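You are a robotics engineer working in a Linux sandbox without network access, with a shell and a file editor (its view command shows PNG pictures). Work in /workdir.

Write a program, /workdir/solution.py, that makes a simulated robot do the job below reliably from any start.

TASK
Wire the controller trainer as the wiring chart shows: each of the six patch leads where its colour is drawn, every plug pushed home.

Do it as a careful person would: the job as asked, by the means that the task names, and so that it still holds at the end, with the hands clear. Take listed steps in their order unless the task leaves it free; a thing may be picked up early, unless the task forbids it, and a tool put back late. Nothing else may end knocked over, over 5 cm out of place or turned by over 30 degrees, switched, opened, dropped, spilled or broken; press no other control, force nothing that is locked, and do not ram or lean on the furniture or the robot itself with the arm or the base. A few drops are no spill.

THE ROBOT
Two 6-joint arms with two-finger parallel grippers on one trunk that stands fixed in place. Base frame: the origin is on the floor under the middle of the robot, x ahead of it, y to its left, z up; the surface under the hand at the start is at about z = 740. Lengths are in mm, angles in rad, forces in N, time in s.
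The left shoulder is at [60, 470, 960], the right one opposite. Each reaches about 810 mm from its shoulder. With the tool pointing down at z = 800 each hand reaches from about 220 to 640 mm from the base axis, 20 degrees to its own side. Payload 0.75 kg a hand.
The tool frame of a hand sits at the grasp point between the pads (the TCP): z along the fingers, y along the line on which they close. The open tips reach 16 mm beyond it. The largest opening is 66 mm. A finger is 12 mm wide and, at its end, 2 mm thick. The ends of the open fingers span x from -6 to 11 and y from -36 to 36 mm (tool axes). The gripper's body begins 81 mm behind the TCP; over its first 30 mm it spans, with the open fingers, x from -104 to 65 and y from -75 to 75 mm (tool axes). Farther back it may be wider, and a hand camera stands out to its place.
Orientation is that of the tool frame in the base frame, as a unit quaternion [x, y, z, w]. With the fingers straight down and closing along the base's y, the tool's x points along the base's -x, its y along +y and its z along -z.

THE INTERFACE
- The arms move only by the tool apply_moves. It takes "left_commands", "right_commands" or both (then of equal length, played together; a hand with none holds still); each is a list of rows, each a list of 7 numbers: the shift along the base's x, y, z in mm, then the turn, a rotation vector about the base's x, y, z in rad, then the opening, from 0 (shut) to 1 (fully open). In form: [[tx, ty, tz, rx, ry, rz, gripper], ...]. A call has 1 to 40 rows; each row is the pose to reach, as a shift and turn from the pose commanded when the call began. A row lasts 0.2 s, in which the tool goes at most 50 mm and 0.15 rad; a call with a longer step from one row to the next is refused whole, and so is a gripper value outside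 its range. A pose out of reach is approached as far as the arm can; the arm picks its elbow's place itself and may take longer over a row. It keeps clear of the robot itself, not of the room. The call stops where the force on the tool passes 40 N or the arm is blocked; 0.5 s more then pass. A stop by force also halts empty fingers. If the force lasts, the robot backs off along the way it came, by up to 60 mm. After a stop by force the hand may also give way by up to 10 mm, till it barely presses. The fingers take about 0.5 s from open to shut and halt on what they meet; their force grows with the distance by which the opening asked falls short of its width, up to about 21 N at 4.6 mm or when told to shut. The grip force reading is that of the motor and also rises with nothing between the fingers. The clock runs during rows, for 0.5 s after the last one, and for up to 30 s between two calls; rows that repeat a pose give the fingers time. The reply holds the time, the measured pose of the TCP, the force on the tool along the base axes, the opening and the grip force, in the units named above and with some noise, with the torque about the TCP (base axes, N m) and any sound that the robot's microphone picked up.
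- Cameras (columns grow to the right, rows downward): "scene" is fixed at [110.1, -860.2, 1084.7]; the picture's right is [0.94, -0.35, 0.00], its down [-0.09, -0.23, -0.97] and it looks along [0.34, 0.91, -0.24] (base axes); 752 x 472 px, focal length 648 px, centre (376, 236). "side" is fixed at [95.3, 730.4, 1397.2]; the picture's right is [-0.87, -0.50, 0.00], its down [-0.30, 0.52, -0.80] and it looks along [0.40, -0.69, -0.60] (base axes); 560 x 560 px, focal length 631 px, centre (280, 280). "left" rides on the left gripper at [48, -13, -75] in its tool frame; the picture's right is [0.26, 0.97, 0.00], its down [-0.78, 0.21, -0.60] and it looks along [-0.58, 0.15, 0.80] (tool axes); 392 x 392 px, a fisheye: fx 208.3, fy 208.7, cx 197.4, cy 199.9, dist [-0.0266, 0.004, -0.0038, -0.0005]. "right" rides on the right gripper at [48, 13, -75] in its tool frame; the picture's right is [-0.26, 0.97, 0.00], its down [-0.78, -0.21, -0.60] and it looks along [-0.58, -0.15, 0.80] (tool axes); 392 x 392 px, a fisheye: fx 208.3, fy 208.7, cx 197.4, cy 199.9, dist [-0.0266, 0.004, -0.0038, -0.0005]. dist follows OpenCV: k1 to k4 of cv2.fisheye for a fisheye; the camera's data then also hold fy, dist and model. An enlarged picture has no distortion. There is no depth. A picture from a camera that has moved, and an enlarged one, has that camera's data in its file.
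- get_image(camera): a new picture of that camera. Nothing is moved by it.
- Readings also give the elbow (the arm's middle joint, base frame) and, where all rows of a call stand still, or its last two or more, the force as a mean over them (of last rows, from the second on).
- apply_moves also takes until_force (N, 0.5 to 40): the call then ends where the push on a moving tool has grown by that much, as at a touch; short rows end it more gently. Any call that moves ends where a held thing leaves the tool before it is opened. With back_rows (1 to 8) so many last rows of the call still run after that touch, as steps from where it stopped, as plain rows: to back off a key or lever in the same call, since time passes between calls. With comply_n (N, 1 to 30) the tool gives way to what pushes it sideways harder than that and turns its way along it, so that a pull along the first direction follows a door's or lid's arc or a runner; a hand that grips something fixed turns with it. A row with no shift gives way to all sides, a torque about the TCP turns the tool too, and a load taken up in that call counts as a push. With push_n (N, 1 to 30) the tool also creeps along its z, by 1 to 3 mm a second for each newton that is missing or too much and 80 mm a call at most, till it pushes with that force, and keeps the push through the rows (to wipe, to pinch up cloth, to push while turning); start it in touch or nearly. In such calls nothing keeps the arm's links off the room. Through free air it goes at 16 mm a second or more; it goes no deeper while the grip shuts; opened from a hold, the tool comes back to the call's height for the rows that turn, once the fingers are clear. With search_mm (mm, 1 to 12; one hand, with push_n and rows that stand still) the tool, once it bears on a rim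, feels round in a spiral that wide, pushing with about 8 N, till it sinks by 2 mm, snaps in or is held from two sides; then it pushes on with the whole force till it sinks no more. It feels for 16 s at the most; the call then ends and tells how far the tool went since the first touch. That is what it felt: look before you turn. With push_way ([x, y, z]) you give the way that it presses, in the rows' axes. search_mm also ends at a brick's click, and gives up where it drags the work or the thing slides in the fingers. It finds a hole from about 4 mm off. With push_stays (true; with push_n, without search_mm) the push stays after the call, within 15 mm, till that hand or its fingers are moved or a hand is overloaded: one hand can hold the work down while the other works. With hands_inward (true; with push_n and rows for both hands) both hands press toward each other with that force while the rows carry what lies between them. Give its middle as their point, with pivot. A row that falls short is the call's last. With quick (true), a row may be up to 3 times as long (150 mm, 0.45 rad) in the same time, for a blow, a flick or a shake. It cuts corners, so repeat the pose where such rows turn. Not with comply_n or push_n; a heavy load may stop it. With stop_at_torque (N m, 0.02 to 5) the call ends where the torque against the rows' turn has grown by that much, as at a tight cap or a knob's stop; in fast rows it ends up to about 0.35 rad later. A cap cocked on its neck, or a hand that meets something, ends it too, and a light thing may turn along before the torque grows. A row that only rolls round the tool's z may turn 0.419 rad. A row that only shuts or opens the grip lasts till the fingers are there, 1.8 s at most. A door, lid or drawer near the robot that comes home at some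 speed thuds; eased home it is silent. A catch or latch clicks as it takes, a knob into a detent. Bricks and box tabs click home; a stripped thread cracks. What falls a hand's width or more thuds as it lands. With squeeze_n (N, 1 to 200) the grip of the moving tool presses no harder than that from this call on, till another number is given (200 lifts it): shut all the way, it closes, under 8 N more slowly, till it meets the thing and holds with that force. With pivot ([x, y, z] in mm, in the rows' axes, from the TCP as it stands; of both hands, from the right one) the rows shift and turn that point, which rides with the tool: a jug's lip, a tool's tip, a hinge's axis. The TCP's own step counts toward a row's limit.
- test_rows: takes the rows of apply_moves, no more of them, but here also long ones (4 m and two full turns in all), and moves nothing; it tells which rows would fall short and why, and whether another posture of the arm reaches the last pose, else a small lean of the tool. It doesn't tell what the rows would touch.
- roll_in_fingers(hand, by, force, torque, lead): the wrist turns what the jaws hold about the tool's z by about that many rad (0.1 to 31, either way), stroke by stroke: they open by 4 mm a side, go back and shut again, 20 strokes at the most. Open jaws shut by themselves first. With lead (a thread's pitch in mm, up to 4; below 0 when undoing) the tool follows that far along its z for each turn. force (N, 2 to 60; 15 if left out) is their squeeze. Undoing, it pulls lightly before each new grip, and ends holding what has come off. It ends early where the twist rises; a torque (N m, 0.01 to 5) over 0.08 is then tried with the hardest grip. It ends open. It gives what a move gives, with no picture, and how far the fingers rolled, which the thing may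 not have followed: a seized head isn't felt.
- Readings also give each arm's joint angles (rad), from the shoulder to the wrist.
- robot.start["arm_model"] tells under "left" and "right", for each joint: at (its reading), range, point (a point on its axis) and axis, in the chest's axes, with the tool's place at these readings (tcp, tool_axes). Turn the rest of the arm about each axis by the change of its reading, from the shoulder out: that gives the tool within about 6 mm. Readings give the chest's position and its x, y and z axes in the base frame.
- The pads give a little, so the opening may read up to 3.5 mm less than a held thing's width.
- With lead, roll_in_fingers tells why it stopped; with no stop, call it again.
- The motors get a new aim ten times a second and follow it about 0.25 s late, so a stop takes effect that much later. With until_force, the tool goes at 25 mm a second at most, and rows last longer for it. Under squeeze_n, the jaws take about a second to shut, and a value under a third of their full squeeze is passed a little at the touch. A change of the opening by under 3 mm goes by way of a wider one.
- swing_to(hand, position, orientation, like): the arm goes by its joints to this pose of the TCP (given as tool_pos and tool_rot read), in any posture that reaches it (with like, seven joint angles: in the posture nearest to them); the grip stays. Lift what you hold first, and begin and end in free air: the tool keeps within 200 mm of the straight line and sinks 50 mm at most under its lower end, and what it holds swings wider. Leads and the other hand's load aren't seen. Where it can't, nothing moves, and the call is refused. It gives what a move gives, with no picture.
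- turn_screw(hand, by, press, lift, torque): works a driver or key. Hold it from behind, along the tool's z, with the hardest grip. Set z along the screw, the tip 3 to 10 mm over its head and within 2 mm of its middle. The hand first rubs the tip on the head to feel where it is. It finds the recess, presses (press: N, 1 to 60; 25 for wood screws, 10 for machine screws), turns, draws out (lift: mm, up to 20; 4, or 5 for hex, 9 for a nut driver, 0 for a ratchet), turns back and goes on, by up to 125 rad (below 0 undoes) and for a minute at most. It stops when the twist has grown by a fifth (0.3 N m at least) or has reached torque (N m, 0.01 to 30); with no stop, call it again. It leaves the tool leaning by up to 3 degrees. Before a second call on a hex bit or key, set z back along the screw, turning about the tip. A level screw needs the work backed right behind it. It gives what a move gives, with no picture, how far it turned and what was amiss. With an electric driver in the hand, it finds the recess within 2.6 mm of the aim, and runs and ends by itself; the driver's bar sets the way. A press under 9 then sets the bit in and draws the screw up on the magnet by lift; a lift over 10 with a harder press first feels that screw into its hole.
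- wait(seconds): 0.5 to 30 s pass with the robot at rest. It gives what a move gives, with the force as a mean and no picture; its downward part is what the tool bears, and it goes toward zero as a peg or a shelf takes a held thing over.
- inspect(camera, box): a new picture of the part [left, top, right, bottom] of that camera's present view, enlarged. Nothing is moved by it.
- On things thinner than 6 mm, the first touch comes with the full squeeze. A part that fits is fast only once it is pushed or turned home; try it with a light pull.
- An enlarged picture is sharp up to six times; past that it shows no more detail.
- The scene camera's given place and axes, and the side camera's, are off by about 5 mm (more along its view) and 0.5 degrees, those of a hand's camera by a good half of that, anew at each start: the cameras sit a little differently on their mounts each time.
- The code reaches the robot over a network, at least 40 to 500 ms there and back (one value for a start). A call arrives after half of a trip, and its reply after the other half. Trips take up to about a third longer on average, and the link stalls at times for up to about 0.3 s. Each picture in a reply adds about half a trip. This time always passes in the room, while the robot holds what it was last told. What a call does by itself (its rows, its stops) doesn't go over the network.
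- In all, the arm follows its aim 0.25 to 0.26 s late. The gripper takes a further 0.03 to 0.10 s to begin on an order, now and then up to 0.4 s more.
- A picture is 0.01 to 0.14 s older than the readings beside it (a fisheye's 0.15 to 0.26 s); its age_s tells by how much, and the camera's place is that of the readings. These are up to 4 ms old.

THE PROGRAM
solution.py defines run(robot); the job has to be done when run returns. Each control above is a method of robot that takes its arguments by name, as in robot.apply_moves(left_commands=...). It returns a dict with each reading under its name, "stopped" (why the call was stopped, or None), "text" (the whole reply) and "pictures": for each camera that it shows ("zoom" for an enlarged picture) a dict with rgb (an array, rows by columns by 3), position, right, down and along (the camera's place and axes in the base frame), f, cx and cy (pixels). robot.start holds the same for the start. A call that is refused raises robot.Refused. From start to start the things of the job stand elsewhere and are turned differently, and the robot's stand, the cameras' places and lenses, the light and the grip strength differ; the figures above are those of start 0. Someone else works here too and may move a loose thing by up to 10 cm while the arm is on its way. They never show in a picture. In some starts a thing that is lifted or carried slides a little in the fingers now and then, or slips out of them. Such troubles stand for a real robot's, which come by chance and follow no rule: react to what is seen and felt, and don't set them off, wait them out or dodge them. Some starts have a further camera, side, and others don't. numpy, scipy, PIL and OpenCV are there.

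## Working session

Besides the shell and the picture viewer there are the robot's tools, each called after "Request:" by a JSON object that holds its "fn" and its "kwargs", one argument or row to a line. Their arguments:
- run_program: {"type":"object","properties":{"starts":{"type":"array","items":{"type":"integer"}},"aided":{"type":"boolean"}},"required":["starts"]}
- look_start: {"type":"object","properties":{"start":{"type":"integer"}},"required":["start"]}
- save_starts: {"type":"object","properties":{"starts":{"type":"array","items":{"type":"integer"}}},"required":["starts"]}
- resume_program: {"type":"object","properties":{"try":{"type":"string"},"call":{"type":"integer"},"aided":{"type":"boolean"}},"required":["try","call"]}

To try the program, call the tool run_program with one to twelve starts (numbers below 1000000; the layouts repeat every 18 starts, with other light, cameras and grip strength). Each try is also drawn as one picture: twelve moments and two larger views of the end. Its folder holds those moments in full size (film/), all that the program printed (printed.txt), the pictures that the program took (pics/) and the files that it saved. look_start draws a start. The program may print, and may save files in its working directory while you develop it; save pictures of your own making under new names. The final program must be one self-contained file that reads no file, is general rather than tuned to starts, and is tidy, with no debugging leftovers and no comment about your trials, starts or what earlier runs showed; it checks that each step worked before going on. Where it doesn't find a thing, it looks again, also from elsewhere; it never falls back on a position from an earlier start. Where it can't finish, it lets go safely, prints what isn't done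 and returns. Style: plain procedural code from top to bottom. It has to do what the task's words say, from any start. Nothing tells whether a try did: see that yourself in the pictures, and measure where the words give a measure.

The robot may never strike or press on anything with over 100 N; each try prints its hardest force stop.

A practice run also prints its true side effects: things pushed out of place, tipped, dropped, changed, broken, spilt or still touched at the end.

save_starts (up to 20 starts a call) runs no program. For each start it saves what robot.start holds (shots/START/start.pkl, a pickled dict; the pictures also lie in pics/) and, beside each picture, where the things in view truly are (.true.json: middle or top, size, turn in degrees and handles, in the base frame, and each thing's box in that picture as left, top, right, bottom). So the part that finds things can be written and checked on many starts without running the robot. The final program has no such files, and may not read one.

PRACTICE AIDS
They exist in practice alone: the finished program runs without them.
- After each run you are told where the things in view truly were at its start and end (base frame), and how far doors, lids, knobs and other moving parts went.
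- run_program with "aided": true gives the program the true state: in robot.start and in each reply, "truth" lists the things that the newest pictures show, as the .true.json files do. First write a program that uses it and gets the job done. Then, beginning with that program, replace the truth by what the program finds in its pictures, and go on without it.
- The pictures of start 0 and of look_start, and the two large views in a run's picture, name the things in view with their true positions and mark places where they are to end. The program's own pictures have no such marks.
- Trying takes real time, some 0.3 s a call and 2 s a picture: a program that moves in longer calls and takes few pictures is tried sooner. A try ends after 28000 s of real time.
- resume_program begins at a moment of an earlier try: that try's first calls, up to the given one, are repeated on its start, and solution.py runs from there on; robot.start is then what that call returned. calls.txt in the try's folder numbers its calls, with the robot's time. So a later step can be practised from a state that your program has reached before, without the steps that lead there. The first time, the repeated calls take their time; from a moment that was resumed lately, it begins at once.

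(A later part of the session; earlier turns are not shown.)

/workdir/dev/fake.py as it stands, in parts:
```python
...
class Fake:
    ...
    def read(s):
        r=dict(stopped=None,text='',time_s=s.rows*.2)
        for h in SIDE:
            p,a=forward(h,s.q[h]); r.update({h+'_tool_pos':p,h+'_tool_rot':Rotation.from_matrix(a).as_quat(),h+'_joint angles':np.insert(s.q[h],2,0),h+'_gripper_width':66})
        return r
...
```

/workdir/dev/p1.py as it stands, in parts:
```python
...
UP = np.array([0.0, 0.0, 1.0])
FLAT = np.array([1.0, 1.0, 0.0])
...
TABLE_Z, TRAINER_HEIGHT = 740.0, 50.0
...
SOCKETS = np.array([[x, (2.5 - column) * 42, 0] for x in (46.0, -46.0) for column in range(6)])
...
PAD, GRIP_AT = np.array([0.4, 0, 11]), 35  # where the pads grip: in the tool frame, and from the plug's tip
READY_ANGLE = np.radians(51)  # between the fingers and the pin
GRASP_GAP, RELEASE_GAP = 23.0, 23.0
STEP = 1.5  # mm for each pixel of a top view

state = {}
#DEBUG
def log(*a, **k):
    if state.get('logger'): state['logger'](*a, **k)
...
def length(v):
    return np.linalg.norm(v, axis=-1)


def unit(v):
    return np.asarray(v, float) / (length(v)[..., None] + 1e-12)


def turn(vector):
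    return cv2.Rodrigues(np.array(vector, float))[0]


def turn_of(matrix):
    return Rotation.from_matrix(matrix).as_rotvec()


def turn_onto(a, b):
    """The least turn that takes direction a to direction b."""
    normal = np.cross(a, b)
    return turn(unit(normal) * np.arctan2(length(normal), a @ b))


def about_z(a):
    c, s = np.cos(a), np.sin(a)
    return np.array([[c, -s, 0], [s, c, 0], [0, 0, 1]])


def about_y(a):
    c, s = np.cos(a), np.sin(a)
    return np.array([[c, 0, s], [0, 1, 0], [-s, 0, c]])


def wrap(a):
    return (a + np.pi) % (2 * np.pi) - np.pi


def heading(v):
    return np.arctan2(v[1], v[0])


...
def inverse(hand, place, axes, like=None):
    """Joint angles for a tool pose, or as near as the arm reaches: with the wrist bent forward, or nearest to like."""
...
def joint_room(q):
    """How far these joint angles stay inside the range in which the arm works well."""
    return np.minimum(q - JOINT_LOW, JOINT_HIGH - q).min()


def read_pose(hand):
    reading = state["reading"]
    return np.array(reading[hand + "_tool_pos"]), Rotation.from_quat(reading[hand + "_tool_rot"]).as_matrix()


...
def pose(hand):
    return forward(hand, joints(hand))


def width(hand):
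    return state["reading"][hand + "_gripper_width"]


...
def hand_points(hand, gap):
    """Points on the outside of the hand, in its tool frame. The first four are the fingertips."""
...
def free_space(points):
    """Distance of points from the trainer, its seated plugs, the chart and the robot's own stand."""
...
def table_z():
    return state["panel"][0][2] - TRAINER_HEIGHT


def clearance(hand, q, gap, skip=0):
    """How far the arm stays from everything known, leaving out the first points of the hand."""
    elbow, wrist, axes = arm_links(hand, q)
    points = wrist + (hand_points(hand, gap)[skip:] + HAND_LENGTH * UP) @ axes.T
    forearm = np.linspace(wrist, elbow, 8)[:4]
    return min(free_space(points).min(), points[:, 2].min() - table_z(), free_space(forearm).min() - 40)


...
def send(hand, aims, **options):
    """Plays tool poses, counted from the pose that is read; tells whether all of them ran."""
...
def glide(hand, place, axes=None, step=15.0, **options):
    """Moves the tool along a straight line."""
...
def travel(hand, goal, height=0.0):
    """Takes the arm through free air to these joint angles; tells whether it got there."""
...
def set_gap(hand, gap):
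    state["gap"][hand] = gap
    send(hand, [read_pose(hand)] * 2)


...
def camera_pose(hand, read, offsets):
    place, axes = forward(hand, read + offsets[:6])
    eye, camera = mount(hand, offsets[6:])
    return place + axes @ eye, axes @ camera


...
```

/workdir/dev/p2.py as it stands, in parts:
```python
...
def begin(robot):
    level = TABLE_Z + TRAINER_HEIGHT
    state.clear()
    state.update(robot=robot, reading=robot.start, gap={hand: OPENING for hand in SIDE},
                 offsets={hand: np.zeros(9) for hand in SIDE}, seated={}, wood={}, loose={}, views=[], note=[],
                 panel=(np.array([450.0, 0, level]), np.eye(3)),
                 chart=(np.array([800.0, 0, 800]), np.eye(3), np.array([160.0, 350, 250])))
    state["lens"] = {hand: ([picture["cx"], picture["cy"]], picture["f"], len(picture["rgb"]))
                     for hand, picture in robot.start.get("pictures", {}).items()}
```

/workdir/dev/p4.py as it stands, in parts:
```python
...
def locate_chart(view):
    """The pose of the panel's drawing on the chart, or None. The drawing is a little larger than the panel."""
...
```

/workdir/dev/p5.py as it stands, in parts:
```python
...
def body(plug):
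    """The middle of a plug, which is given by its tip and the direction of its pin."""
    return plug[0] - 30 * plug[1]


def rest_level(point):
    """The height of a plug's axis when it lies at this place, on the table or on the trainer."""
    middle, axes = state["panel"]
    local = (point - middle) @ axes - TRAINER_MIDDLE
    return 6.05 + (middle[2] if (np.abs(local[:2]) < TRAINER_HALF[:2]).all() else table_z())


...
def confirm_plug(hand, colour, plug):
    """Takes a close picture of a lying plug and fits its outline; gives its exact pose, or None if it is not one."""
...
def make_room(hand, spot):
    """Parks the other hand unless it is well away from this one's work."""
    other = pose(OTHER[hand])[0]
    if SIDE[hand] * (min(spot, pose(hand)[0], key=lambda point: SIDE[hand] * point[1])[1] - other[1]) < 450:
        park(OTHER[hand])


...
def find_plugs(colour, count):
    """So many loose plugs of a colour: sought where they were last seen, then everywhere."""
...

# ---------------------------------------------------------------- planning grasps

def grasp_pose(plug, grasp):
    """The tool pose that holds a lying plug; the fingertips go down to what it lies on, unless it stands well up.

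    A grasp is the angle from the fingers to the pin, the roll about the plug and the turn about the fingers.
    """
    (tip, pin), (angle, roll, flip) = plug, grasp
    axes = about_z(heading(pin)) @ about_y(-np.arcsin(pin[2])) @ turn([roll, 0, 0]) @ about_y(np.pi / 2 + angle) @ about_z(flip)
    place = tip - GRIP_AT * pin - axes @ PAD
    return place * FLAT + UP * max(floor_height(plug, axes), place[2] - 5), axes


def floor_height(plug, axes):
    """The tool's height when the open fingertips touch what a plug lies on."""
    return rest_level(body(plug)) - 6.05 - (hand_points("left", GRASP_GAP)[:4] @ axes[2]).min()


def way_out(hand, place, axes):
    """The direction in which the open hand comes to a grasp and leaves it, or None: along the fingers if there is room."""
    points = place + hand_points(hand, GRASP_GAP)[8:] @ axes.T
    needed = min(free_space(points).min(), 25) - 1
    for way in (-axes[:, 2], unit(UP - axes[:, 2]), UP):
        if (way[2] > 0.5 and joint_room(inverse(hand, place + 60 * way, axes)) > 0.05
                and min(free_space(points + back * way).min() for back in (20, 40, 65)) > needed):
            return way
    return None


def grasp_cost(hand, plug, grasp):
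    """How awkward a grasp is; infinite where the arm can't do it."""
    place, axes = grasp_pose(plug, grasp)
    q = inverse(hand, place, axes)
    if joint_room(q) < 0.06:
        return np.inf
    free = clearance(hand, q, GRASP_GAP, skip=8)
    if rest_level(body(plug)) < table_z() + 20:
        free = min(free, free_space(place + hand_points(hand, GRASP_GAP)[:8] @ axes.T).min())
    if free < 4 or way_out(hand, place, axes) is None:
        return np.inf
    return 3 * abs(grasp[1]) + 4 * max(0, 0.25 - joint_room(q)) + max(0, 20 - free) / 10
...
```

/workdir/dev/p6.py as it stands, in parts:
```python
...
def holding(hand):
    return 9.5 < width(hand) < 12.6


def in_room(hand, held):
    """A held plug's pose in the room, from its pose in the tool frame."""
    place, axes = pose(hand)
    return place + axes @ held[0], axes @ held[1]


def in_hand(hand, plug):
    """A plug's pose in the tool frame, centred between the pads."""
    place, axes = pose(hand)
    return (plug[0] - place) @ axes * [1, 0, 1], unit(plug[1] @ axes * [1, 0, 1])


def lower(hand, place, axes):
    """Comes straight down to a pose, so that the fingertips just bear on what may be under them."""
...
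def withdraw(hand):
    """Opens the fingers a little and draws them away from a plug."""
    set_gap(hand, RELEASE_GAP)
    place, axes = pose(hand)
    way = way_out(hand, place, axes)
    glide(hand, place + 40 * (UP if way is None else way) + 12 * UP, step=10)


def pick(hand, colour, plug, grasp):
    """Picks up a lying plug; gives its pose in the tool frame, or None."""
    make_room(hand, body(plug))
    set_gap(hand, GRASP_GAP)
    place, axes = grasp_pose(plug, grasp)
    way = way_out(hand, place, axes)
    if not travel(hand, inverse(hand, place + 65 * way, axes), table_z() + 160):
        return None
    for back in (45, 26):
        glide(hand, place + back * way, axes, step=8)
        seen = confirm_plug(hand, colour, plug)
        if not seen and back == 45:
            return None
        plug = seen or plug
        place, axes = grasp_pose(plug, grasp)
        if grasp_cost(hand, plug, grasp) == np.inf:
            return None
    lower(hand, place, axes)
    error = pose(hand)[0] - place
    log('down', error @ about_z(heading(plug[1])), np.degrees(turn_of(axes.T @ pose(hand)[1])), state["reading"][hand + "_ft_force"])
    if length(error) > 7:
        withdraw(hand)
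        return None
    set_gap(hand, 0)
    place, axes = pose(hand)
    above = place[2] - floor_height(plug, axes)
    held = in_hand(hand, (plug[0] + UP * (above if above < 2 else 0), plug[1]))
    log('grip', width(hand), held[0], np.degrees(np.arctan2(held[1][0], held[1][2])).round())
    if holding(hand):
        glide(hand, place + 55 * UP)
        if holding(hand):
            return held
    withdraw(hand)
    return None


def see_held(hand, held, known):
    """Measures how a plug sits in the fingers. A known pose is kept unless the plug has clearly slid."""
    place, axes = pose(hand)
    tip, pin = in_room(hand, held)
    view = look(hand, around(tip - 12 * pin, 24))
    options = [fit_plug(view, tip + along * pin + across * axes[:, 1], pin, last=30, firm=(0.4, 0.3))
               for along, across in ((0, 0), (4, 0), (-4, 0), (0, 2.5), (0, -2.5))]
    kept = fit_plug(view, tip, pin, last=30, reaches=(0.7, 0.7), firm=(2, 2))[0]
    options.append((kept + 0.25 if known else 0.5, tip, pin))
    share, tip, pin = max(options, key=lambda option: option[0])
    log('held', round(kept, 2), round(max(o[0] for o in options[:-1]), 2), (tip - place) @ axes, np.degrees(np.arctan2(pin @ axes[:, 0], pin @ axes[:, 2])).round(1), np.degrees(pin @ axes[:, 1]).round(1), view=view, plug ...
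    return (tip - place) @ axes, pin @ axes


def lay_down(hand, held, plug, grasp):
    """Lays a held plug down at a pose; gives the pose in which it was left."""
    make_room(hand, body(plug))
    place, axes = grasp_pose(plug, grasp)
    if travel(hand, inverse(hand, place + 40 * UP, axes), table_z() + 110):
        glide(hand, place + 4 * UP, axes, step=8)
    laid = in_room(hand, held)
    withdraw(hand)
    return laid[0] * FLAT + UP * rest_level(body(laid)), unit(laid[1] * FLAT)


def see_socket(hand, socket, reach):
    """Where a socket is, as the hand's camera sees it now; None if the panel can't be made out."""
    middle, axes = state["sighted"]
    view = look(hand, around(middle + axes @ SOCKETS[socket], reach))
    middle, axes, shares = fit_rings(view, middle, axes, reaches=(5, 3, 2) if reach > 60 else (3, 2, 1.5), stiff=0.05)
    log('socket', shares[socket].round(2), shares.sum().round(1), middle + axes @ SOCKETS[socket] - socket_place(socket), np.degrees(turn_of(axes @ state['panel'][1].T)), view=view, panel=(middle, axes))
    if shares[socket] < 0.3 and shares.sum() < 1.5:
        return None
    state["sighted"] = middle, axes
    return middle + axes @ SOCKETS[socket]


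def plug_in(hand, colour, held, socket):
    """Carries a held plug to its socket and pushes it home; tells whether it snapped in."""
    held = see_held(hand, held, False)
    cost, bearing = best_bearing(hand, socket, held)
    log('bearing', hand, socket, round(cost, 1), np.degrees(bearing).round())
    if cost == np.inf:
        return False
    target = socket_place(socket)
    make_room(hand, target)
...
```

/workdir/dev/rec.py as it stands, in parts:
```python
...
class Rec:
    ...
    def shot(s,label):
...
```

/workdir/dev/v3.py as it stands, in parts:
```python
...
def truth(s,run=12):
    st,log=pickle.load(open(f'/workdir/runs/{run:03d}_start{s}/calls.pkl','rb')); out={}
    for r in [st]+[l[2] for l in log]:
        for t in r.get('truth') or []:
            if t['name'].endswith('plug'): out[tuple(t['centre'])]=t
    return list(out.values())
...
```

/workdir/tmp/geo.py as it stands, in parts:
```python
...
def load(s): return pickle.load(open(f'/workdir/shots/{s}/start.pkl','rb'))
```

```bash
cd /workdir/runs; ls -d 01[4-9]*; cat 014*/log.txt
```

```text
014_start4
[61 192s #1] confirm yellow 0.99 [435.6 298.2 746.1] 2.0 pitch 1.0 slid 0.2
[62 192s #2] confirm yellow 0.97 [461.3 256.2 746. ] 2.0 pitch 1.0 slid 0.3
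[62 192s] plan yellow 2 {'left': np.float64(0.2977881936760326), 'right': np.float64(0.7876769939042558)} 0.8 left [ 51.   0. 180.]
[67 208s #3] confirm yellow 1.0 [436.5 298.8 746.1] 2.0 pitch -1.0 slid 0.7
[69 210s #4] confirm yellow 0.99 [436.6 298.9 746. ] 2.0 pitch -0.0 slid 0.3
[71 215s] down [ 0.  -0.7  0.3] [ 0.1  0.3 -0. ] [-4.0, 1.6, 4.7]
[72 216s] grip 10.8 [27.2 -0.  32.9] 51.0
[74 219s #5] held 1.0 1.0 [27.5 -0.6 32.3] 49.9 0.1
[74 219s] bearing left 2 0.3 28.0
[78 234s #6] socket 1.0 3.6 [ 0.3  0.3 -0.5] [ 0.4 -1.1  0.1]
[79 234s #7] held 0.8 0.87 [27.5 -0.6 32.3] 49.9 0.1
[79 234s] aim 45 [-0.7 -0.9 46.8] [ 0.2 -0.1]
[81 237s #8] socket 1.0 3.7 [ 0.2  0.  -0.9] [ 0.3 -1.   0.1]
[82 237s #9] held 0.78 0.83 [27.5 -0.6 32.3] 49.9 0.1
[82 237s] aim 22 [-0.2 -0.4 24.5] [ 0.2 -0.2]
[84 239s #10] socket 0.69 3.3 [ 0.5 -0.1 -1.1] [ 0.4 -0.9  0.3]
[84 239s] aim 8 [ 0.6 -0.3  7.8] [ 0.2 -0.1]
[85 239s #11] held 0.71 0.66 [27.5 -0.6 32.3] 49.9 0.1
[85 239s] ===== before push
[86 248s] STOPPED stopped in row 3 (left hand): it sank and bears again, or is held from two sides; the commanded pose is now the measured one
[86 248s] push [ -0.9  -0.4 -13.5] 10.8 [-0.8, 0.8, 1.8] ['the left tool went since the first touch: [-2.2, 1.1, -13.4]', 'heard: snap', 'stopped in row 3 (left hand): it sank and bears again, or is held from']
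[87 248s #12] held 0.6 0.68 [27.5 -0.6 32.3] 49.9 0.1
[91 252s] ===== yellow 2 True
[94 258s #13] confirm yellow 0.6 [469.4 244.2 754.7] 13.0 pitch 28.0 slid 4.2
[94 258s] plan yellow 8 {'left': np.float64(0.25376081949177043), 'right': np.float64(0.38303835927723756)} 2.6 left [ 56.  -9. 180.]
[99 272s #14] confirm yellow 0.94 [471.7 244.6 750.8] 13.0 pitch 20.0 slid 0.4
[101 272s] ===== yellow 8 False
[105 285s #15] confirm black 1.0 [ 363.2 -111.9  746.4] -2.0 pitch 2.0 slid 0.5
[106 285s #16] confirm black 0.96 [ 385.2 -156.1  746.3] -3.0 pitch 2.0 slid 0.3
[106 285s] plan black 3 {'left': np.float64(0.3232000157100994), 'right': np.float64(0.4927709308651794)} 0.6 right [ 51.   0. 180.]
[111 301s #17] confirm black 1.0 [ 387.3 -156.5  746.2] -2.0 pitch 1.0 slid 0.4
[113 303s #18] confirm black 0.99 [ 387.2 -156.2  746.2] -2.0 pitch 1.0 slid 0.2
[115 308s] down [ 0.6 -0.7 -1. ] [ 0.   0.2 -0.1] [-0.8, -0.4, 0.5]
[116 310s] grip 10.8 [27.1 -0.  32.3] 51.0
[118 312s #19] held 0.87 1.0 [28.4  1.  31.9] 51.7 1.6
[118 312s] bearing right 3 0.5 83.0
[121 323s #20] socket 1.0 3.2 [-0.5 -0.2 -1.6] [ 0.8 -0.   0. ]
[122 323s #21] held 0.82 0.78 [28.4  1.  31.9] 51.7 1.6
[122 323s] aim 45 [ 1.  -1.4 50.3] [0.1 0.1]
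[124 326s #22] socket 1.0 3.6 [-0.3 -0.2 -1.9] [0.8 0.2 0.1]
[125 326s #23] held 0.76 0.82 [28.4  1.  31.9] 51.7 1.6
[125 326s] aim 22 [-1.2  0.6 22.2] [-0.1 -0.1]
[127 328s #24] socket 1.0 3.7 [-0.5 -0.1 -2. ] [0.8 0.2 0.1]
[127 328s] aim 8 [-0.3  0.2  6.4] [-0.3  0. ]
[128 328s #25] held 0.84 0.98 [28.4  1.  31.9] 51.7 1.6
[128 328s] ===== before push
[129 339s] STOPPED stopped in row 3 (right hand): it sank and bears again, or is held from two sides; the commanded pose is now the measured one
[129 339s] push [  0.9  -0.1 -14.4] 10.8 [-2.5, -4.3, 2.4] ['the right tool went since the first touch: [0.1, -3.0, -9.8]', 'heard: snap', 'stopped in row 3 (right hand): it sank and bears again, or is held fro']
[130 339s #26] held 0.75 0.63 [28.4  1.  31.9] 51.7 1.6
[134 343s] ===== black 3 True
[137 351s #27] confirm black 1.0 [369.6 -95.5 746.5] -24.0 pitch 2.0 slid 0.5
[137 351s] plan black 7 {'left': np.float64(0.22455324395777004), 'right': np.float64(0.6569873987702943)} inf left [ 46. -17. 180.]
[137 351s] move 5.4 right [115.   0. 180.] [ 280.8 -131.3  745.9] -80.0
[141 361s #28] confirm black 0.85 [371.7 -97.1 746.7] -24.0 pitch 3.0 slid 1.0
[143 364s #29] confirm black 0.86 [372.4 -97.4 746.6] -24.0 pitch 3.0 slid 0.7
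[145 368s] down [-0.7 -1.2 -0.2] [-0.3 -0.1 -0. ] [-3.9, -2.2, 0.4]
[146 370s] grip 10.8 [33.  -0.  -2.7] 115.0
[153 383s] ===== black 7 False
```

```bash
cd /workdir/dev; python dbg.py 014_start4 shots; ls ../runs/014_start4/film
```

```text
00_0s.png
01_31s.png
02_59s.png
03_80s.png
04_108s.png
05_134s.png
06_154s.png
07_187s.png
08_231s.png
09_285s.png
10_339s.png
11_384s.png
```

View /workdir/tmp/a.png

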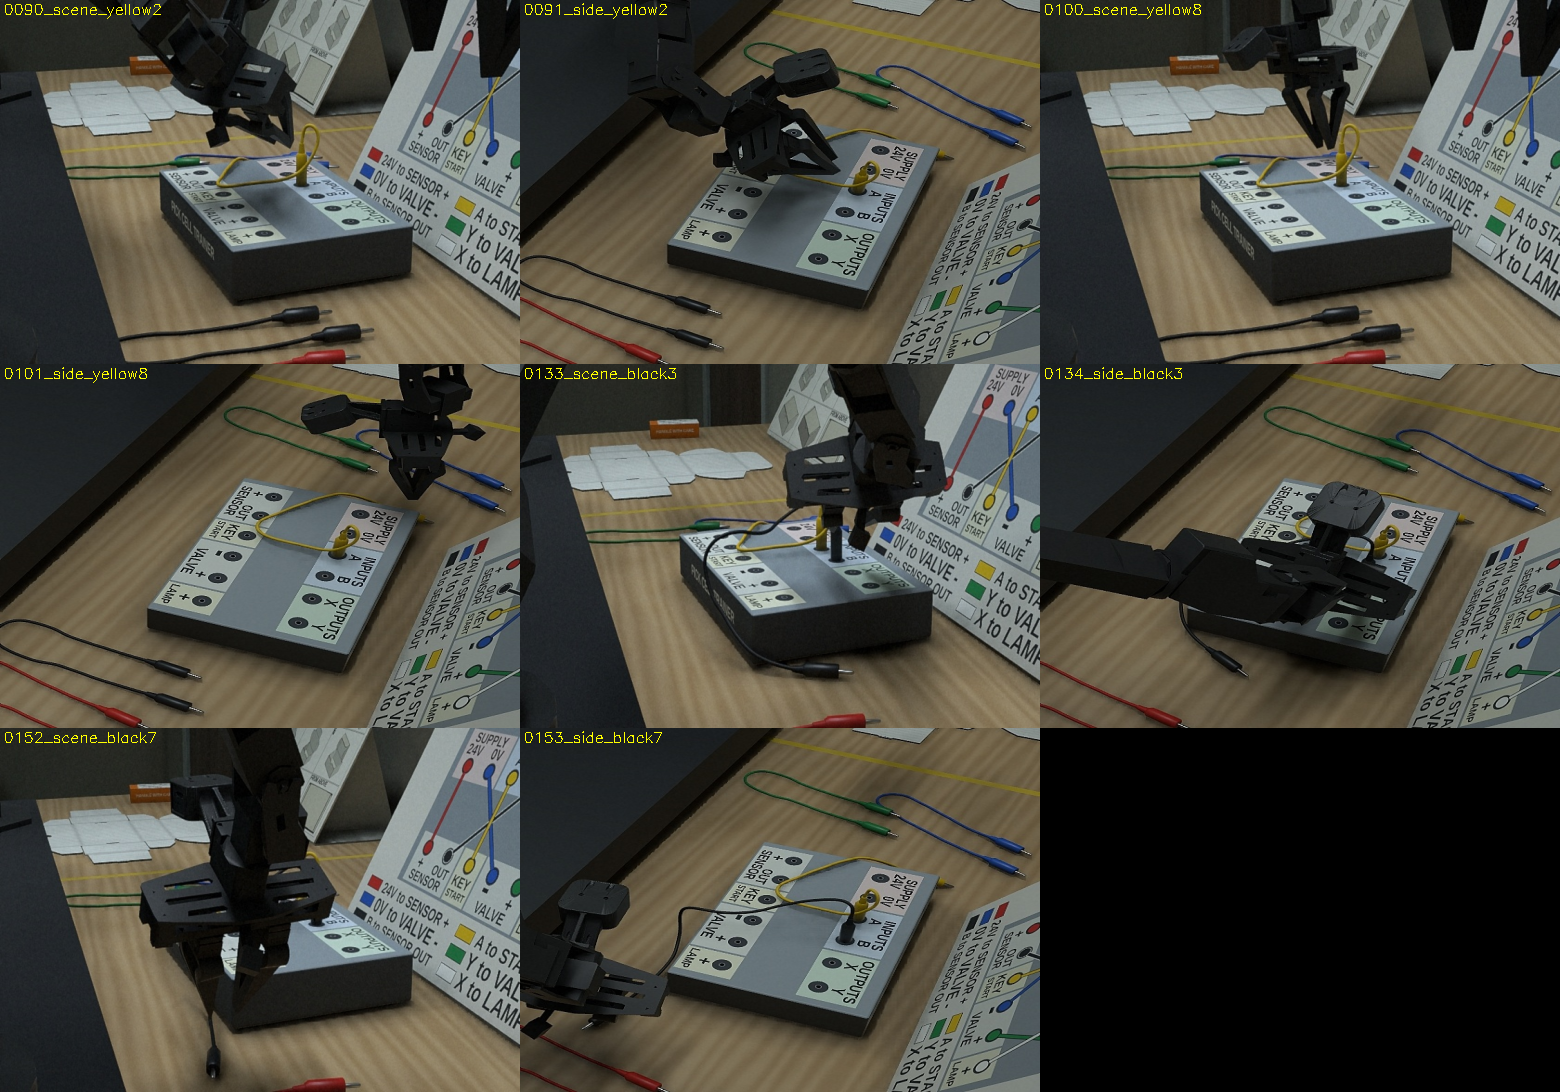

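```bash
cd /workdir/dev; cp p5.py p5_old.py; cp p6.py p6_old.py
python - <<'E'
s=open('p1.py').read()
s=s.replace('''READY_ANGLE = np.radians(51)  # between the fingers and the pin
GRASP_GAP, RELEASE_GAP = 23.0, 23.0
''','''READY_ANGLE = np.radians(51)  # between the fingers and the pin
READY_ANGLES = READY_ANGLE + np.radians([-15, -10, -5, 0, 5, 11])
GRASP_GAP, RELEASE_GAP = 26.0, 23.0
SLACK = 235  # how far from its seated plug a lead's other end can lie undisturbed
''')
open('p1.py','w').write(s)
s=open('p5.py').read()
a=s.index('# ---------------------------------------------------------------- planning grasps')
s=s[:a]+'''# ---------------------------------------------------------------- planning grasps

def skewed(plug, skew):
    """A lying plug after it has swung about the place where it is gripped."""
    pin = about_z(skew) @ plug[1]
    return plug[0] + GRIP_AT * (pin - plug[1]), pin


def grasp_pose(plug, grasp):
    """The tool pose that holds a lying plug; the fingertips go down to what it lies on, unless it stands well up.

    A grasp is the angle from the fingers to the pin, the turn about the fingers, the roll about the plug,
    and the skew by which the closing fingers swing the plug.
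    """
    angle, flip, roll, skew = grasp
    tip, pin = skewed(plug, skew)
    axes = about_z(heading(pin)) @ about_y(-np.arcsin(pin[2])) @ turn([roll, 0, 0]) @ about_y(np.pi / 2 + angle) @ about_z(flip)
    place = tip - GRIP_AT * pin - axes @ PAD
    return place * FLAT + UP * max(floor_height(plug, axes), place[2] - 5), axes


def floor_height(plug, axes):
    """The tool's height when the open fingertips touch what a plug lies on."""
    return rest_level(body(plug)) - 6.05 - (hand_points("left", GRASP_GAP)[:4] @ axes[2]).min()


def way_out(hand, place, axes):
    """The direction in which the open hand comes to a grasp and leaves it, or None: along the fingers if there is room."""
    points = place + hand_points(hand, GRASP_GAP)[8:] @ axes.T
    needed = min(free_space(points).min(), 12) - 1
    for way in (-axes[:, 2], unit(UP - axes[:, 2]), UP):
        if (way[2] > 0.5 and joint_room(inverse(hand, place + 60 * way, axes)) > 0.02
                and free_space(np.vstack([points + back * way for back in (20, 40, 65)])).min() > needed):
            return way
    return None


def grasp_cost(hand, plug, grasp, margin=1.0):
    """How awkward a grasp is; infinite where the arm can't do it."""
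    place, axes = grasp_pose(plug, grasp)
    q = inverse(hand, place, axes)
    if joint_room(q) < 0.06 * margin:
        return np.inf
    free = clearance(hand, q, GRASP_GAP, skip=8)
    if rest_level(body(plug)) < table_z() + 20:
        free = min(free, free_space(place + hand_points(hand, GRASP_GAP)[:8] @ axes.T).min())
    if free < 5 * margin or way_out(hand, place, axes) is None:
        return np.inf
    return 3 * abs(grasp[2]) + 3 * abs(grasp[3]) + 4 * max(0, 0.25 - joint_room(q)) + max(0, 20 - free) / 10


def best_grasp(hand, plug, angle, flip, margin=1.0):
    """The best roll and skew for a grasp at this angle: its cost and the grasp."""
    best = np.inf, None
    for roll, skew in sorted(itertools.product((0, -0.15, 0.15), (0, -0.17, 0.17, -0.33, 0.33)), key=lambda v: np.abs(v).sum()):
        if 3 * (abs(roll) + abs(skew)) < best[0]:
            grasp = angle, flip, roll, skew
            best = min(best, (grasp_cost(hand, plug, grasp, margin), grasp), key=lambda option: option[0])
    return best


def socket_place(socket):
    middle, axes = state["panel"]
    return middle + axes @ SOCKETS[socket]


def upright_pose(held, point, bearing):
    """The tool pose that puts a held plug's tip at a point, pin down, with the fingers pointing along a bearing."""
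    axes = turn_onto(held[1], -UP)
    axes = about_z(bearing - heading(axes[:, 2])) @ axes
    return point - axes @ held[0], axes


def best_bearing(hand, socket, held, margin=1.0, shunned=()):
    """The best direction from which a hand plugs into a socket, with its cost."""
    point, options = socket_place(socket), [(np.inf, 0)]
    for bearing in np.arange(-2.4, 2.41, 0.08):
        low, high = (inverse(hand, *upright_pose(held, point + height * UP, bearing)) for height in (-14, 70))
        room = min(joint_room(low), joint_room(high))
        if room > 0.05 * margin:
            eye = camera_pose(hand, low, np.r_[np.zeros(6), state["offsets"][hand][6:]])[0]
            free = clearance(hand, low, RELEASE_GAP, skip=8)
            hidden = free_space(np.linspace(eye, point + 20 * UP, 12)[1:-2]).min() < 6
            if free > 4 * margin:
                cost = 4 * max(0, 0.35 - room) + max(0, 18 - free) / 5 + hidden + 0.3 * abs(low[3])
                options.append((cost + sum(max(0, 1 - 3 * abs(bearing - other)) for other in shunned), bearing))
    return min(options)


def socket_costs(socket):
    """For each hand and each angle of the grasp, how awkward it is to plug into a socket."""
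    return {(hand, angle): best_bearing(hand, socket, (PAD + GRIP_AT * pin, pin))[0] + 4 * abs(angle - READY_ANGLE)
            for hand in SIDE for angle in READY_ANGLES for pin in [about_y(angle)[:, 2]]}


def plan_direct(plug, costs):
    """The cost, the hand and the grasp to take a plug straight to the socket whose costs are given."""
    best = np.inf, None, None
    for (hand, angle), socket_cost in sorted(costs.items(), key=lambda item: item[1]):
        if socket_cost < best[0]:
            cost, grasp = best_grasp(hand, plug, angle, np.pi)
            best = min(best, (cost + socket_cost, hand, grasp), key=lambda option: option[0])
    return best


def plan_picks(plug):
    """All ways to pick a plug up: their costs, hands and grasps."""
    picks = [(*best_grasp(hand, plug, angle, flip), hand) for hand in SIDE for flip in (0, np.pi)
             for angle in np.radians([50, 65, 90, 115, 130])]
    return [(cost, hand, grasp) for cost, grasp, hand in picks if grasp]


def staging_places():
    """Plug poses on the table before and beside the trainer."""
    middle, axes = state["panel"]
    spots = [(x, y) for x in (-130, -150, -170) for y in range(-240, 241, 40)]
    spots += [(x, side * y) for x in (-90, -50, -10, 30) for y in (185, 210, 235, 260) for side in (1, -1)]
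    return [(middle + axes @ [x, y, 6.05 - TRAINER_HEIGHT] + 30 * pin, pin)
            for x, y in spots for pin in (about_z(angle)[:, 0] for angle in np.arange(-5, 6) * 0.35)]


def plan_move(plug, picks, costs, anchor, partner):
    """The cost, the hand, the grasp and the place to lay a plug down, so that it can be plugged in from there.

    Its tail is to stay near the anchor, the lead's first socket, and near its loose partner, if it has one.
    """
    takers = {hand: min((cost, angle) for (other, angle), cost in costs.items() if other == hand and angle > READY_ANGLE - 0.1)
              for hand in SIDE}
    others = [other for plugs in state["loose"].values() for other in plugs if length(body(other) - body(plug)) > 5]
    things = np.array([body(other) - back * other[1] for other in others for back in (0, 60, 100, 140)]).reshape(-1, 4, 3)
    places = []
    for place in staging_places():
        strain = length((tail(place) - anchor) * FLAT) - SLACK
        room = free_space(np.array([place[0], place[0] - 75 * place[1]])).min()
        if room < 15 or strain > 25:
            continue
        crowd = (np.maximum([60, 30, 30, 30] - length(things - body(place)), 0) / [12, 25, 25, 25]).sum()
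        edge = max(0, -(body(place) - state["panel"][0]) @ state["panel"][1][:, 0] - 150) / 25
        drag = max(0, length(tail(place) - tail(partner)) - 260) / 60 if partner else 0
        outward = unit((tail(place) - anchor) * FLAT)
        spring = 0.25 * np.cross(place[1], outward)[2]
        ready = min([9] + [cost + grasp_cost(hand, skewed(place, spring), (angle, np.pi, 0, 0))
                           for hand, (cost, angle) in takers.items() if cost < np.inf])
        tried = sum(max(0, 2 - length(place[0] - other[0]) / 30) for other in state["tried"])
        places.append((ready + crowd + edge + drag + tried + max(0, strain + 25) / 15 + max(0, 45 - room) / 20
                       + abs(wrap(heading(place[1]) - heading(plug[1]))) / 2 + (1 - place[1] @ outward) / 3, place))
    best = np.inf, None, None, None
    for cost, place in sorted(places, key=lambda option: option[0]):
        for pick_cost, hand, grasp in picks:
            if cost + pick_cost < best[0]:
                total = cost + pick_cost + grasp_cost(hand, place, (*grasp[:2], 0, 0))
                best = min(best, (total, hand, grasp, place), key=lambda option: option[0])
    return best
'''
s=s.replace('''def rest_level(point):''','''def tail(plug):
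    return plug[0] - 57 * plug[1]


def rest_level(point):''')
open('p5.py','w').write(s)

s=open('p6.py').read()
a=s.index('def pick(hand'); b=s.index('def see_held')
s=s[:a]+'''def pick(hand, colour, plug, grasp):
    """Picks up a lying plug; gives its pose in the tool frame, or None."""
    make_room(hand, body(plug))
    set_gap(hand, GRASP_GAP)
    place, axes = grasp_pose(plug, grasp)
    way = way_out(hand, place, axes)
    if not travel(hand, inverse(hand, place + 65 * way, axes), table_z() + 160):
        return None
    for back in (45, 26):
        glide(hand, place + back * way, axes, step=8)
        seen = confirm_plug(hand, colour, plug)
        if not seen and back == 45:
            return None
        plug = seen or plug
        if grasp_cost(hand, plug, grasp, 0.3) == np.inf:
            grasp = best_grasp(hand, plug, *grasp[:2], 0.3)[1]
            log('regrasp', grasp and np.degrees(grasp).round())
            if not grasp:
                return None
        place, axes = grasp_pose(plug, grasp)
        way = way_out(hand, place, axes)
    lower(hand, place, axes)
    error = pose(hand)[0] - place
    log('down', error @ about_z(heading(plug[1])), np.degrees(turn_of(axes.T @ pose(hand)[1])), state["reading"][hand + "_ft_force"])
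    if length(error) > 7:
        withdraw(hand)
        return None
    set_gap(hand, 0)
    place, axes = pose(hand)
    above = place[2] - floor_height(plug, axes)
    tip, pin = skewed(plug, grasp[3])
    held = in_hand(hand, (tip + UP * (above if above < 2 else 0), pin))
    log('grip', width(hand), held[0], np.degrees(np.arctan2(held[1][0], held[1][2])).round())
    if holding(hand):
        glide(hand, place + 55 * UP)
        if holding(hand):
            return held
    log('lost', width(hand))
    withdraw(hand)
    return None


'''+s[b:]
a=s.index('def lay_down('); b=s.index('def see_socket')
s=s[:a]+'''def lay_down(hand, held, plug, grasp):
    """Lays a held plug down at a pose; gives the pose in which it was left."""
    make_room(hand, body(plug))
    place, axes = grasp_pose(plug, (*grasp[:2], 0, 0))
    if travel(hand, inverse(hand, place + 40 * UP, axes), table_z() + 110):
        glide(hand, place + 3 * UP, axes, step=8)
    laid = in_room(hand, held)
    log('laid', width(hand), body(laid))
    withdraw(hand)
    state["tried"].append(plug)
    return laid[0] * FLAT + UP * rest_level(body(laid)), unit(laid[1] * FLAT)


'''+s[b:]
a=s.index('def plug_in(')
s=s[:a]+'''def aim(hand, held, socket, bearing):
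    """Brings a held plug's tip down to just over its socket; gives the plug's pose in the fingers, or None."""
    target, state["sighted"] = socket_place(socket), state["panel"]
    for height in (45, 22, 8, 5, 4, 4):
        glide(hand, *upright_pose(held, target + height * UP, bearing), step=8)
        if not holding(hand):
            return None
        if height > 6:
            seen = see_socket(hand, socket, 90 if height > 30 else 45)
            target = target if seen is None else seen
        if height > 20:
            held = see_held(hand, held, True)
        tip, pin = in_room(hand, held)
        log('aim', height, (tip - target) @ about_z(bearing), np.degrees(pin[:2]))
        if height < 10 and length((tip - target) * FLAT) < 0.8 and tip[2] - target[2] < 9:
            break
    return held


def plug_in(hand, held, socket):
    """Carries a held plug to its socket and pushes it home; tells whether it snapped in, and how it sits in the fingers."""
    bearings = []
    for _ in range(2):
        held = see_held(hand, held, False)
        cost, bearing = best_bearing(hand, socket, held, 0.3, bearings)
        log('bearing', hand, socket, round(cost, 1), np.degrees(bearing).round())
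        make_room(hand, socket_place(socket))
        above = inverse(hand, *upright_pose(held, socket_place(socket) + 70 * UP, bearing))
        aimed = cost < np.inf and travel(hand, above, table_z() + 160) and aim(hand, held, socket, bearing)
        if not aimed:
            break
        held = aimed
        see_held(hand, held, True)#DBG
        send(hand, [read_pose(hand)] * 3, push_n=12, search_mm=4, push_way=[0, 0, -1])
        text = state["reading"]["text"]
        log('push', (in_room(hand, held)[0] - socket_place(socket)) @ about_z(bearing), width(hand), state['reading'][hand + '_ft_force'], [x[:70] for x in text.split('\\n') if x.startswith(('the ', 'heard'))])
        see_held(hand, held, True)#DBG
        if "snap" in text:
            return True, held
        state['robot'].shot(f'miss{socket}')#DBG
        bearings.append(bearing)
        glide(hand, pose(hand)[0] + 55 * UP, step=8)
        if not holding(hand):
            break
    return False, held


def carry(colour, plug, partner, hand, grasp, place, held=None):
    """Takes a plug, which may be held already, to another place on the table."""
    log('move', hand, grasp and np.degrees(grasp).round(), place and body(place), place and np.degrees(heading(place[1])).round())
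    held = hand and (held or pick(hand, colour, plug, grasp))
    if held:
        state["loose"][colour] = [lay_down(hand, held, place, grasp)] + ([partner] if partner else [])


def advance(colour, sockets):
    """Takes one step with a lead: plugs one end in, or lays it where it is easier to take."""
    empty = [socket for socket in sockets if socket not in state["seated"]]
    plugs = find_plugs(colour, len(empty))
    if not plugs:
        log('none found')
        return
    socket, costs = empty[0], socket_costs(empty[0])
    anchor = socket_place(min(sockets, key=lambda socket: socket in empty))
    options = []
    for plug, partner in zip(plugs, [*plugs[1:], None] if len(plugs) < 2 else plugs[::-1]):
        strain = length((tail(partner) - anchor) * FLAT) - SLACK if partner else 0
        cost, hand, grasp = plan_direct(plug, costs)
        options.append((min(cost, 20) + (10 + strain / 50 if strain > 0 else strain / 100), cost, strain, hand, grasp, plug, partner))
    _, cost, strain, hand, grasp, plug, partner = min(options, key=lambda option: option[0])
    log('plan', colour, socket, {h: round(float(costs[h, READY_ANGLE]), 1) for h in SIDE}, round(cost, 1), round(strain), hand, grasp and np.degrees(grasp).round())
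    if strain > 0 and len(state["tried"]) < 4:
        move = plan_move(partner, plan_picks(partner), socket_costs(empty[1]), anchor, plug)[1:]
        if move[0]:
            return carry(colour, partner, plug, *move)
    if cost == np.inf:
        return carry(colour, plug, partner, *plan_move(plug, plan_picks(plug), costs, anchor, partner)[1:])
    held = pick(hand, colour, plug, grasp)
    if not held:
        return
    home, held = plug_in(hand, held, socket)
    if home:
        state["seated"][socket] = colour
        state["loose"][colour] = [partner] if partner else []
    elif holding(hand):
        grasp = np.arctan2(held[1][0], held[1][2]), np.pi, 0, 0
        move = plan_move(plug, [(0, hand, grasp)], costs, anchor, partner)[1:]
        return carry(colour, plug, partner, hand, grasp, move[2] or plug, held)
    withdraw(hand)
'''
open('p6.py','w').write(s)
s=open('p2.py').read()
s=s.replace("loose={}, views=[]","loose={}, tried=[], views=[]")
open('p2.py','w').write(s)
E
cat v10.py
```

```text
from p5 import *
from v3 import truth
import pickle,time
np.set_printoptions(precision=2,suppress=True,linewidth=170)
W={'red': [0, 6], 'blue': [1, 9], 'yellow': [2, 8], 'black': [3, 7], 'white': [4, 11], 'green': [5, 10]}
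for s in (0,1,2,4,5,7,11,12,14,15):
    views,st=pickle.load(open(f'/workdir/runs/012_start{s}/views.pkl','rb')); state.update(st); state['note']=[]
    m,a=locate_chart(views[5]); state['chart']=(m+a@CHART_MIDDLE,a,CHART_HALF); state['loose']={}
    for t in truth(s):
        pin=about_z(np.radians(t['yaw']+90))[:,0]; state['loose'].setdefault(t['name'].split()[0],[]).append((np.array(t['centre'])+28.5*pin,pin))
    t=time.time(); B={h:[best_bearing(h,k) for k in range(12)] for h in SIDE}
    print('start',s,st['panel'][0].round(),round(time.time()-t,2))
    for h in SIDE: print('  ',h[0],' '.join(f'{c:3.1f}@{np.degrees(b):3.0f}' if c<99 else '   -   ' for c,b in B[h]))
    out=[]
    for c,plugs in state['loose'].items():
        for p in plugs:
            k=W[c][0]; tot=min((ready_grasp(h,p)[0]+B[h][k][0],h) for h in SIDE)
            if tot[0]<9: out.append(f'{c[:3]}:{tot[1][0]}{tot[0]:.1f}')
            else:
                h=min(SIDE,key=lambda h:B[h][k][0]); t=time.time(); b=plan_move(c,p,h,k)
                out.append(f'{c[:3]}:MOVE {b[0]:.1f}'+(f' {b[1][0]}>{h[0]} {np.degrees(b[2]).round().astype(int).tolist()} to {((body(b[3])-st["panel"][0])@st["panel"][1])[:2].round().astype(int).tolist()}@{np.degrees(heading(b[3][1])):.0f} {time.time()-t:.1f}s' if b[1] else ''))
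    print('    ',' | '.join(out))
```

```bash
cd /workdir/dev; cat > v12.py <<'E'
import p6,sys
from p6 import *
from v3 import truth
import pickle,time
np.set_printoptions(precision=0,suppress=True,linewidth=170)
W={'red': [0, 6], 'blue': [1, 9], 'yellow': [2, 8], 'black': [3, 7], 'white': [4, 11], 'green': [5, 10]}
out=[]
p6.find_plugs=lambda c,n: state['loose'][c]
def pick(h,c,p,g): out.append(f'{h[0]}{np.degrees(g[0]):.0f}'+('' if g[1] else 'F')); pin=about_y(g[0])[:,2]; return PAD+35*pin,pin
def lay(h,held,p,g):
    out[-1]+=f'>{((body(p)-state["panel"][0])@state["panel"][1])[:2].round().astype(int).tolist()}@{np.degrees(heading(p[1])):.0f}'.replace(' ',''); state['tried'].append(p); return p
def plug(h,held,s):
    c,b=best_bearing(h,s,held); out[-1]+=f'={s}({c:.1f}@{np.degrees(b):.0f})'; return True,held
p6.pick=pick; p6.lay_down=lay; p6.plug_in=plug; p6.withdraw=lambda h:None
for s in map(int,sys.argv[1:]):
    views,st=pickle.load(open(f'/workdir/runs/012_start{s}/views.pkl','rb')); state.update(st); state['note']=[]; state['seated']={}
    m,a=locate_chart(views[5]); state['chart']=(m+a@CHART_MIDDLE,a,CHART_HALF); state['loose']={}
    for t in truth(s):
        pin=about_z(np.radians(t['yaw']+90))[:,0]; state['loose'].setdefault(t['name'].split()[0],[]).append((np.array(t['centre'])+28.5*pin,pin))
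    state['loose']['white']=[(p[0]+[20,-100,0],p[1]) for p in state['loose']['red']]
    t=time.time(); print('start',s,st['panel'][0],round(np.degrees(heading(st['panel'][1][:,0]))))
    for c in ('yellow','black','blue','white','red','green'):
        state['tried']=[]; out.clear()
        for k in range(6):
            if all(x in state['seated'] for x in W[c]): break
            advance(c,W[c])
        print('  ',c,' '.join(out),'' if all(x in state['seated'] for x in W[c]) else 'FAIL')
    print('  ',round(time.time()-t),'s')
E
(python v12.py 0 1 2 4 5 > /tmp/a.txt 2>&1 & python v12.py 7 11 12 14 15 > /tmp/b.txt 2>&1; wait); cat /tmp/a.txt /tmp/b.txt
```

```text
start 0 [479.  16. 790.] 5
   yellow l51=2(0.4@-9) l51=8(0.3@-105) 
   black r51=3(0.6@73) r62=7(1.2@9) 
   blue l65F>[-50,185]@0 l51=1(0.4@-87) l51=9(0.9@9) 
   white r90F>[30,-260]@0 r51=4(0.4@73) r51=11(0.3@-23) 
   red r115F>[-150,0]@-80 r50F>[-150,160]@60 l51=0(0.3@-92) l62=6(0.4@-110) 
   green l90F>[-150,0]@80 l51=5(3.5@-32) r62=10(0.5@5) 
   11 s
start 1 [413.  18. 787.] 1
   yellow l51=2(0.4@-96) l51=8(0.3@-124) 
   black r51=3(0.4@87) r56=7(1.4@0) 
   blue l90F>[-10,210]@-20 l51=1(0.3@-105) l51=9(0.4@5) 
   white r90F>[30,-210]@20 r51=4(0.4@96) r51=11(0.3@-32) 
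   red r115F>[-150,0]@-80 r51=0(3.2@78) l51=6(0.3@-128) 
   green l115F>[-150,0]@80 l51=5(2.7@-32) r56=10(0.4@0) 
   10 s
start 2 [475. -21. 791.] 1
   yellow l51=2(0.5@-18) l51=8(0.4@-5) 
   black r51=3(0.4@73) r51=7(1.0@0) 
   blue l51=1(0.4@-78) l51=9(1.2@5) 
   white r90F>[30,-260]@0 r51=4(0.4@83) r51=11(0.3@-37) 
   red r90F>[-150,0]@-80 r51=0(3.4@78) l62=6(0.4@-105) 
   green l65F>[-150,-80]@-60 l115>[-150,0]@80 r51=5(0.3@92) r62=10(0.5@0) 
   10 s
start 4 [392.  76. 791.] 4
   yellow l51=2(0.3@28) l51=8(0.3@37) 
   black r51=3(0.5@83) r51=7(1.8@92) 
   blue l51=1(0.3@-124) l51=9(0.3@23) 
   white r90F>[30,-260]@0 r51=4(0.4@92) r51=11(0.3@128) 
   red r115>[-130,80]@-80 r90F>[-130,-40]@-80 l51=0(0.3@-128) l62=6(0.3@-128) 
   green l90F>[-130,40]@80 l51=5(2.7@-23) l56=10(0.4@5) 
   11 s
start 5 [ 472. -133.  791.] -11
   yellow r51=2(0.3@92) l51=8(0.8@-32) 
   black r51=3(0.3@96) r51=7(0.3@-14) 
   blue l50F>[-130,160]@20 l51=1(1.0@-60) r51=9(0.3@119) 
   white r90F>[-50,-210]@0 r51=4(0.3@105) r51=11(0.2@138) 
   red r90F>[-150,80]@-80 r51=0(1.8@0) l51=6(0.4@-87) 
   green l115>[-150,0]@80 l50F>[-150,-80]@-60 r51=5(0.3@110) r56=10(0.5@-14) 
   12 s
start 7 [470.  67. 790.] 7
   yellow l51=2(0.4@9) l51=8(0.3@23) 
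   black r51=3(0.8@69) r62=7(2.2@18) 
   blue l90F>[30,235]@0 l51=1(0.3@-96) l51=9(0.3@9) 
   white r50F>[-10,-260]@-20 r51=4(0.7@73) r51=11(0.3@105) 
   red r115F>[-150,0]@-80 r50F>[-150,120]@60 l51=0(0.3@-101) l62=6(0.3@-119) 
   green l90F>[-150,-40]@-80 l51=5(2.7@-69) l62=10(0.9@5) 
   11 s
start 11 [502. -94. 790.] -1
   yellow l51=2(1.1@-41) l51=8(0.7@-28) 
   black r51=3(0.4@78) r51=7(0.4@-5) 
   blue l90F>[-90,185]@20 l51=1(0.9@-64) r51=9(0.3@110) 
   white r50F>[30,-260]@-20 r51=4(0.3@87) r51=11(0.3@119) 
   red r90F>[-150,80]@-80 r51=0(2.1@9) l51=6(0.4@-5) 
   green l65F>[-150,-40]@-60 l50F>[-150,-80]@-60 r51=5(0.3@92) r51=10(0.7@0) 
   11 s
start 12 [ 487. -138.  791.] -3
   yellow r51=2(0.3@87) l62=8(1.1@-37) 
   black r51=3(0.3@92) r51=7(0.3@-18) 
   blue l50F>[-90,210]@20 l51=1(1.0@-60) r51=9(0.3@124) 
   white r90F>[-50,-210]@0 r51=4(0.3@96) r51=11(0.2@133) 
   red r90F>[-150,80]@-80 r51=0(1.5@5) l51=6(0.4@-18) 
   green l50F>[-150,-40]@-60 l65F>[-130,40]@-40 r51=5(0.3@101) r51=10(0.8@-5) 
   11 s
start 14 [437. -91. 790.] 1
   yellow l51=2(0.8@-73) l51=8(0.4@-28) 
   black r51=3(0.3@101) r51=7(0.3@-9) 
   blue l90F>[-90,235]@60 l51=1(0.5@-78) r51=9(0.3@133) 
   white r90F>[-10,-235]@20 r51=4(0.3@105) r51=11(0.2@138) 
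   red r90F>[-150,80]@-80 r51=0(1.5@9) l51=6(0.3@-115) 
   green l65F>[-130,-40]@-60 l90F>[-150,40]@80 r51=5(0.3@110) r56=10(0.5@0) 
   12 s
start 15 [410.  19. 791.] -8
   yellow l56=2(0.4@0) l56=8(0.3@-124) 
   black r51=3(0.4@92) r51=7(2.2@0) 
   blue l90F>[30,260]@0 l51=1(0.3@-101) l51=9(0.3@5) 
   white r90F>[30,-235]@0 r51=4(0.3@101) r51=11(0.3@-32) 
   red r90>[-150,0]@-100 r51=0(3.0@69) l56=6(0.3@-133) 
   green l115>[-150,0]@80 l51=5(2.9@-83) r62=10(0.4@-9) 
   11 s
```

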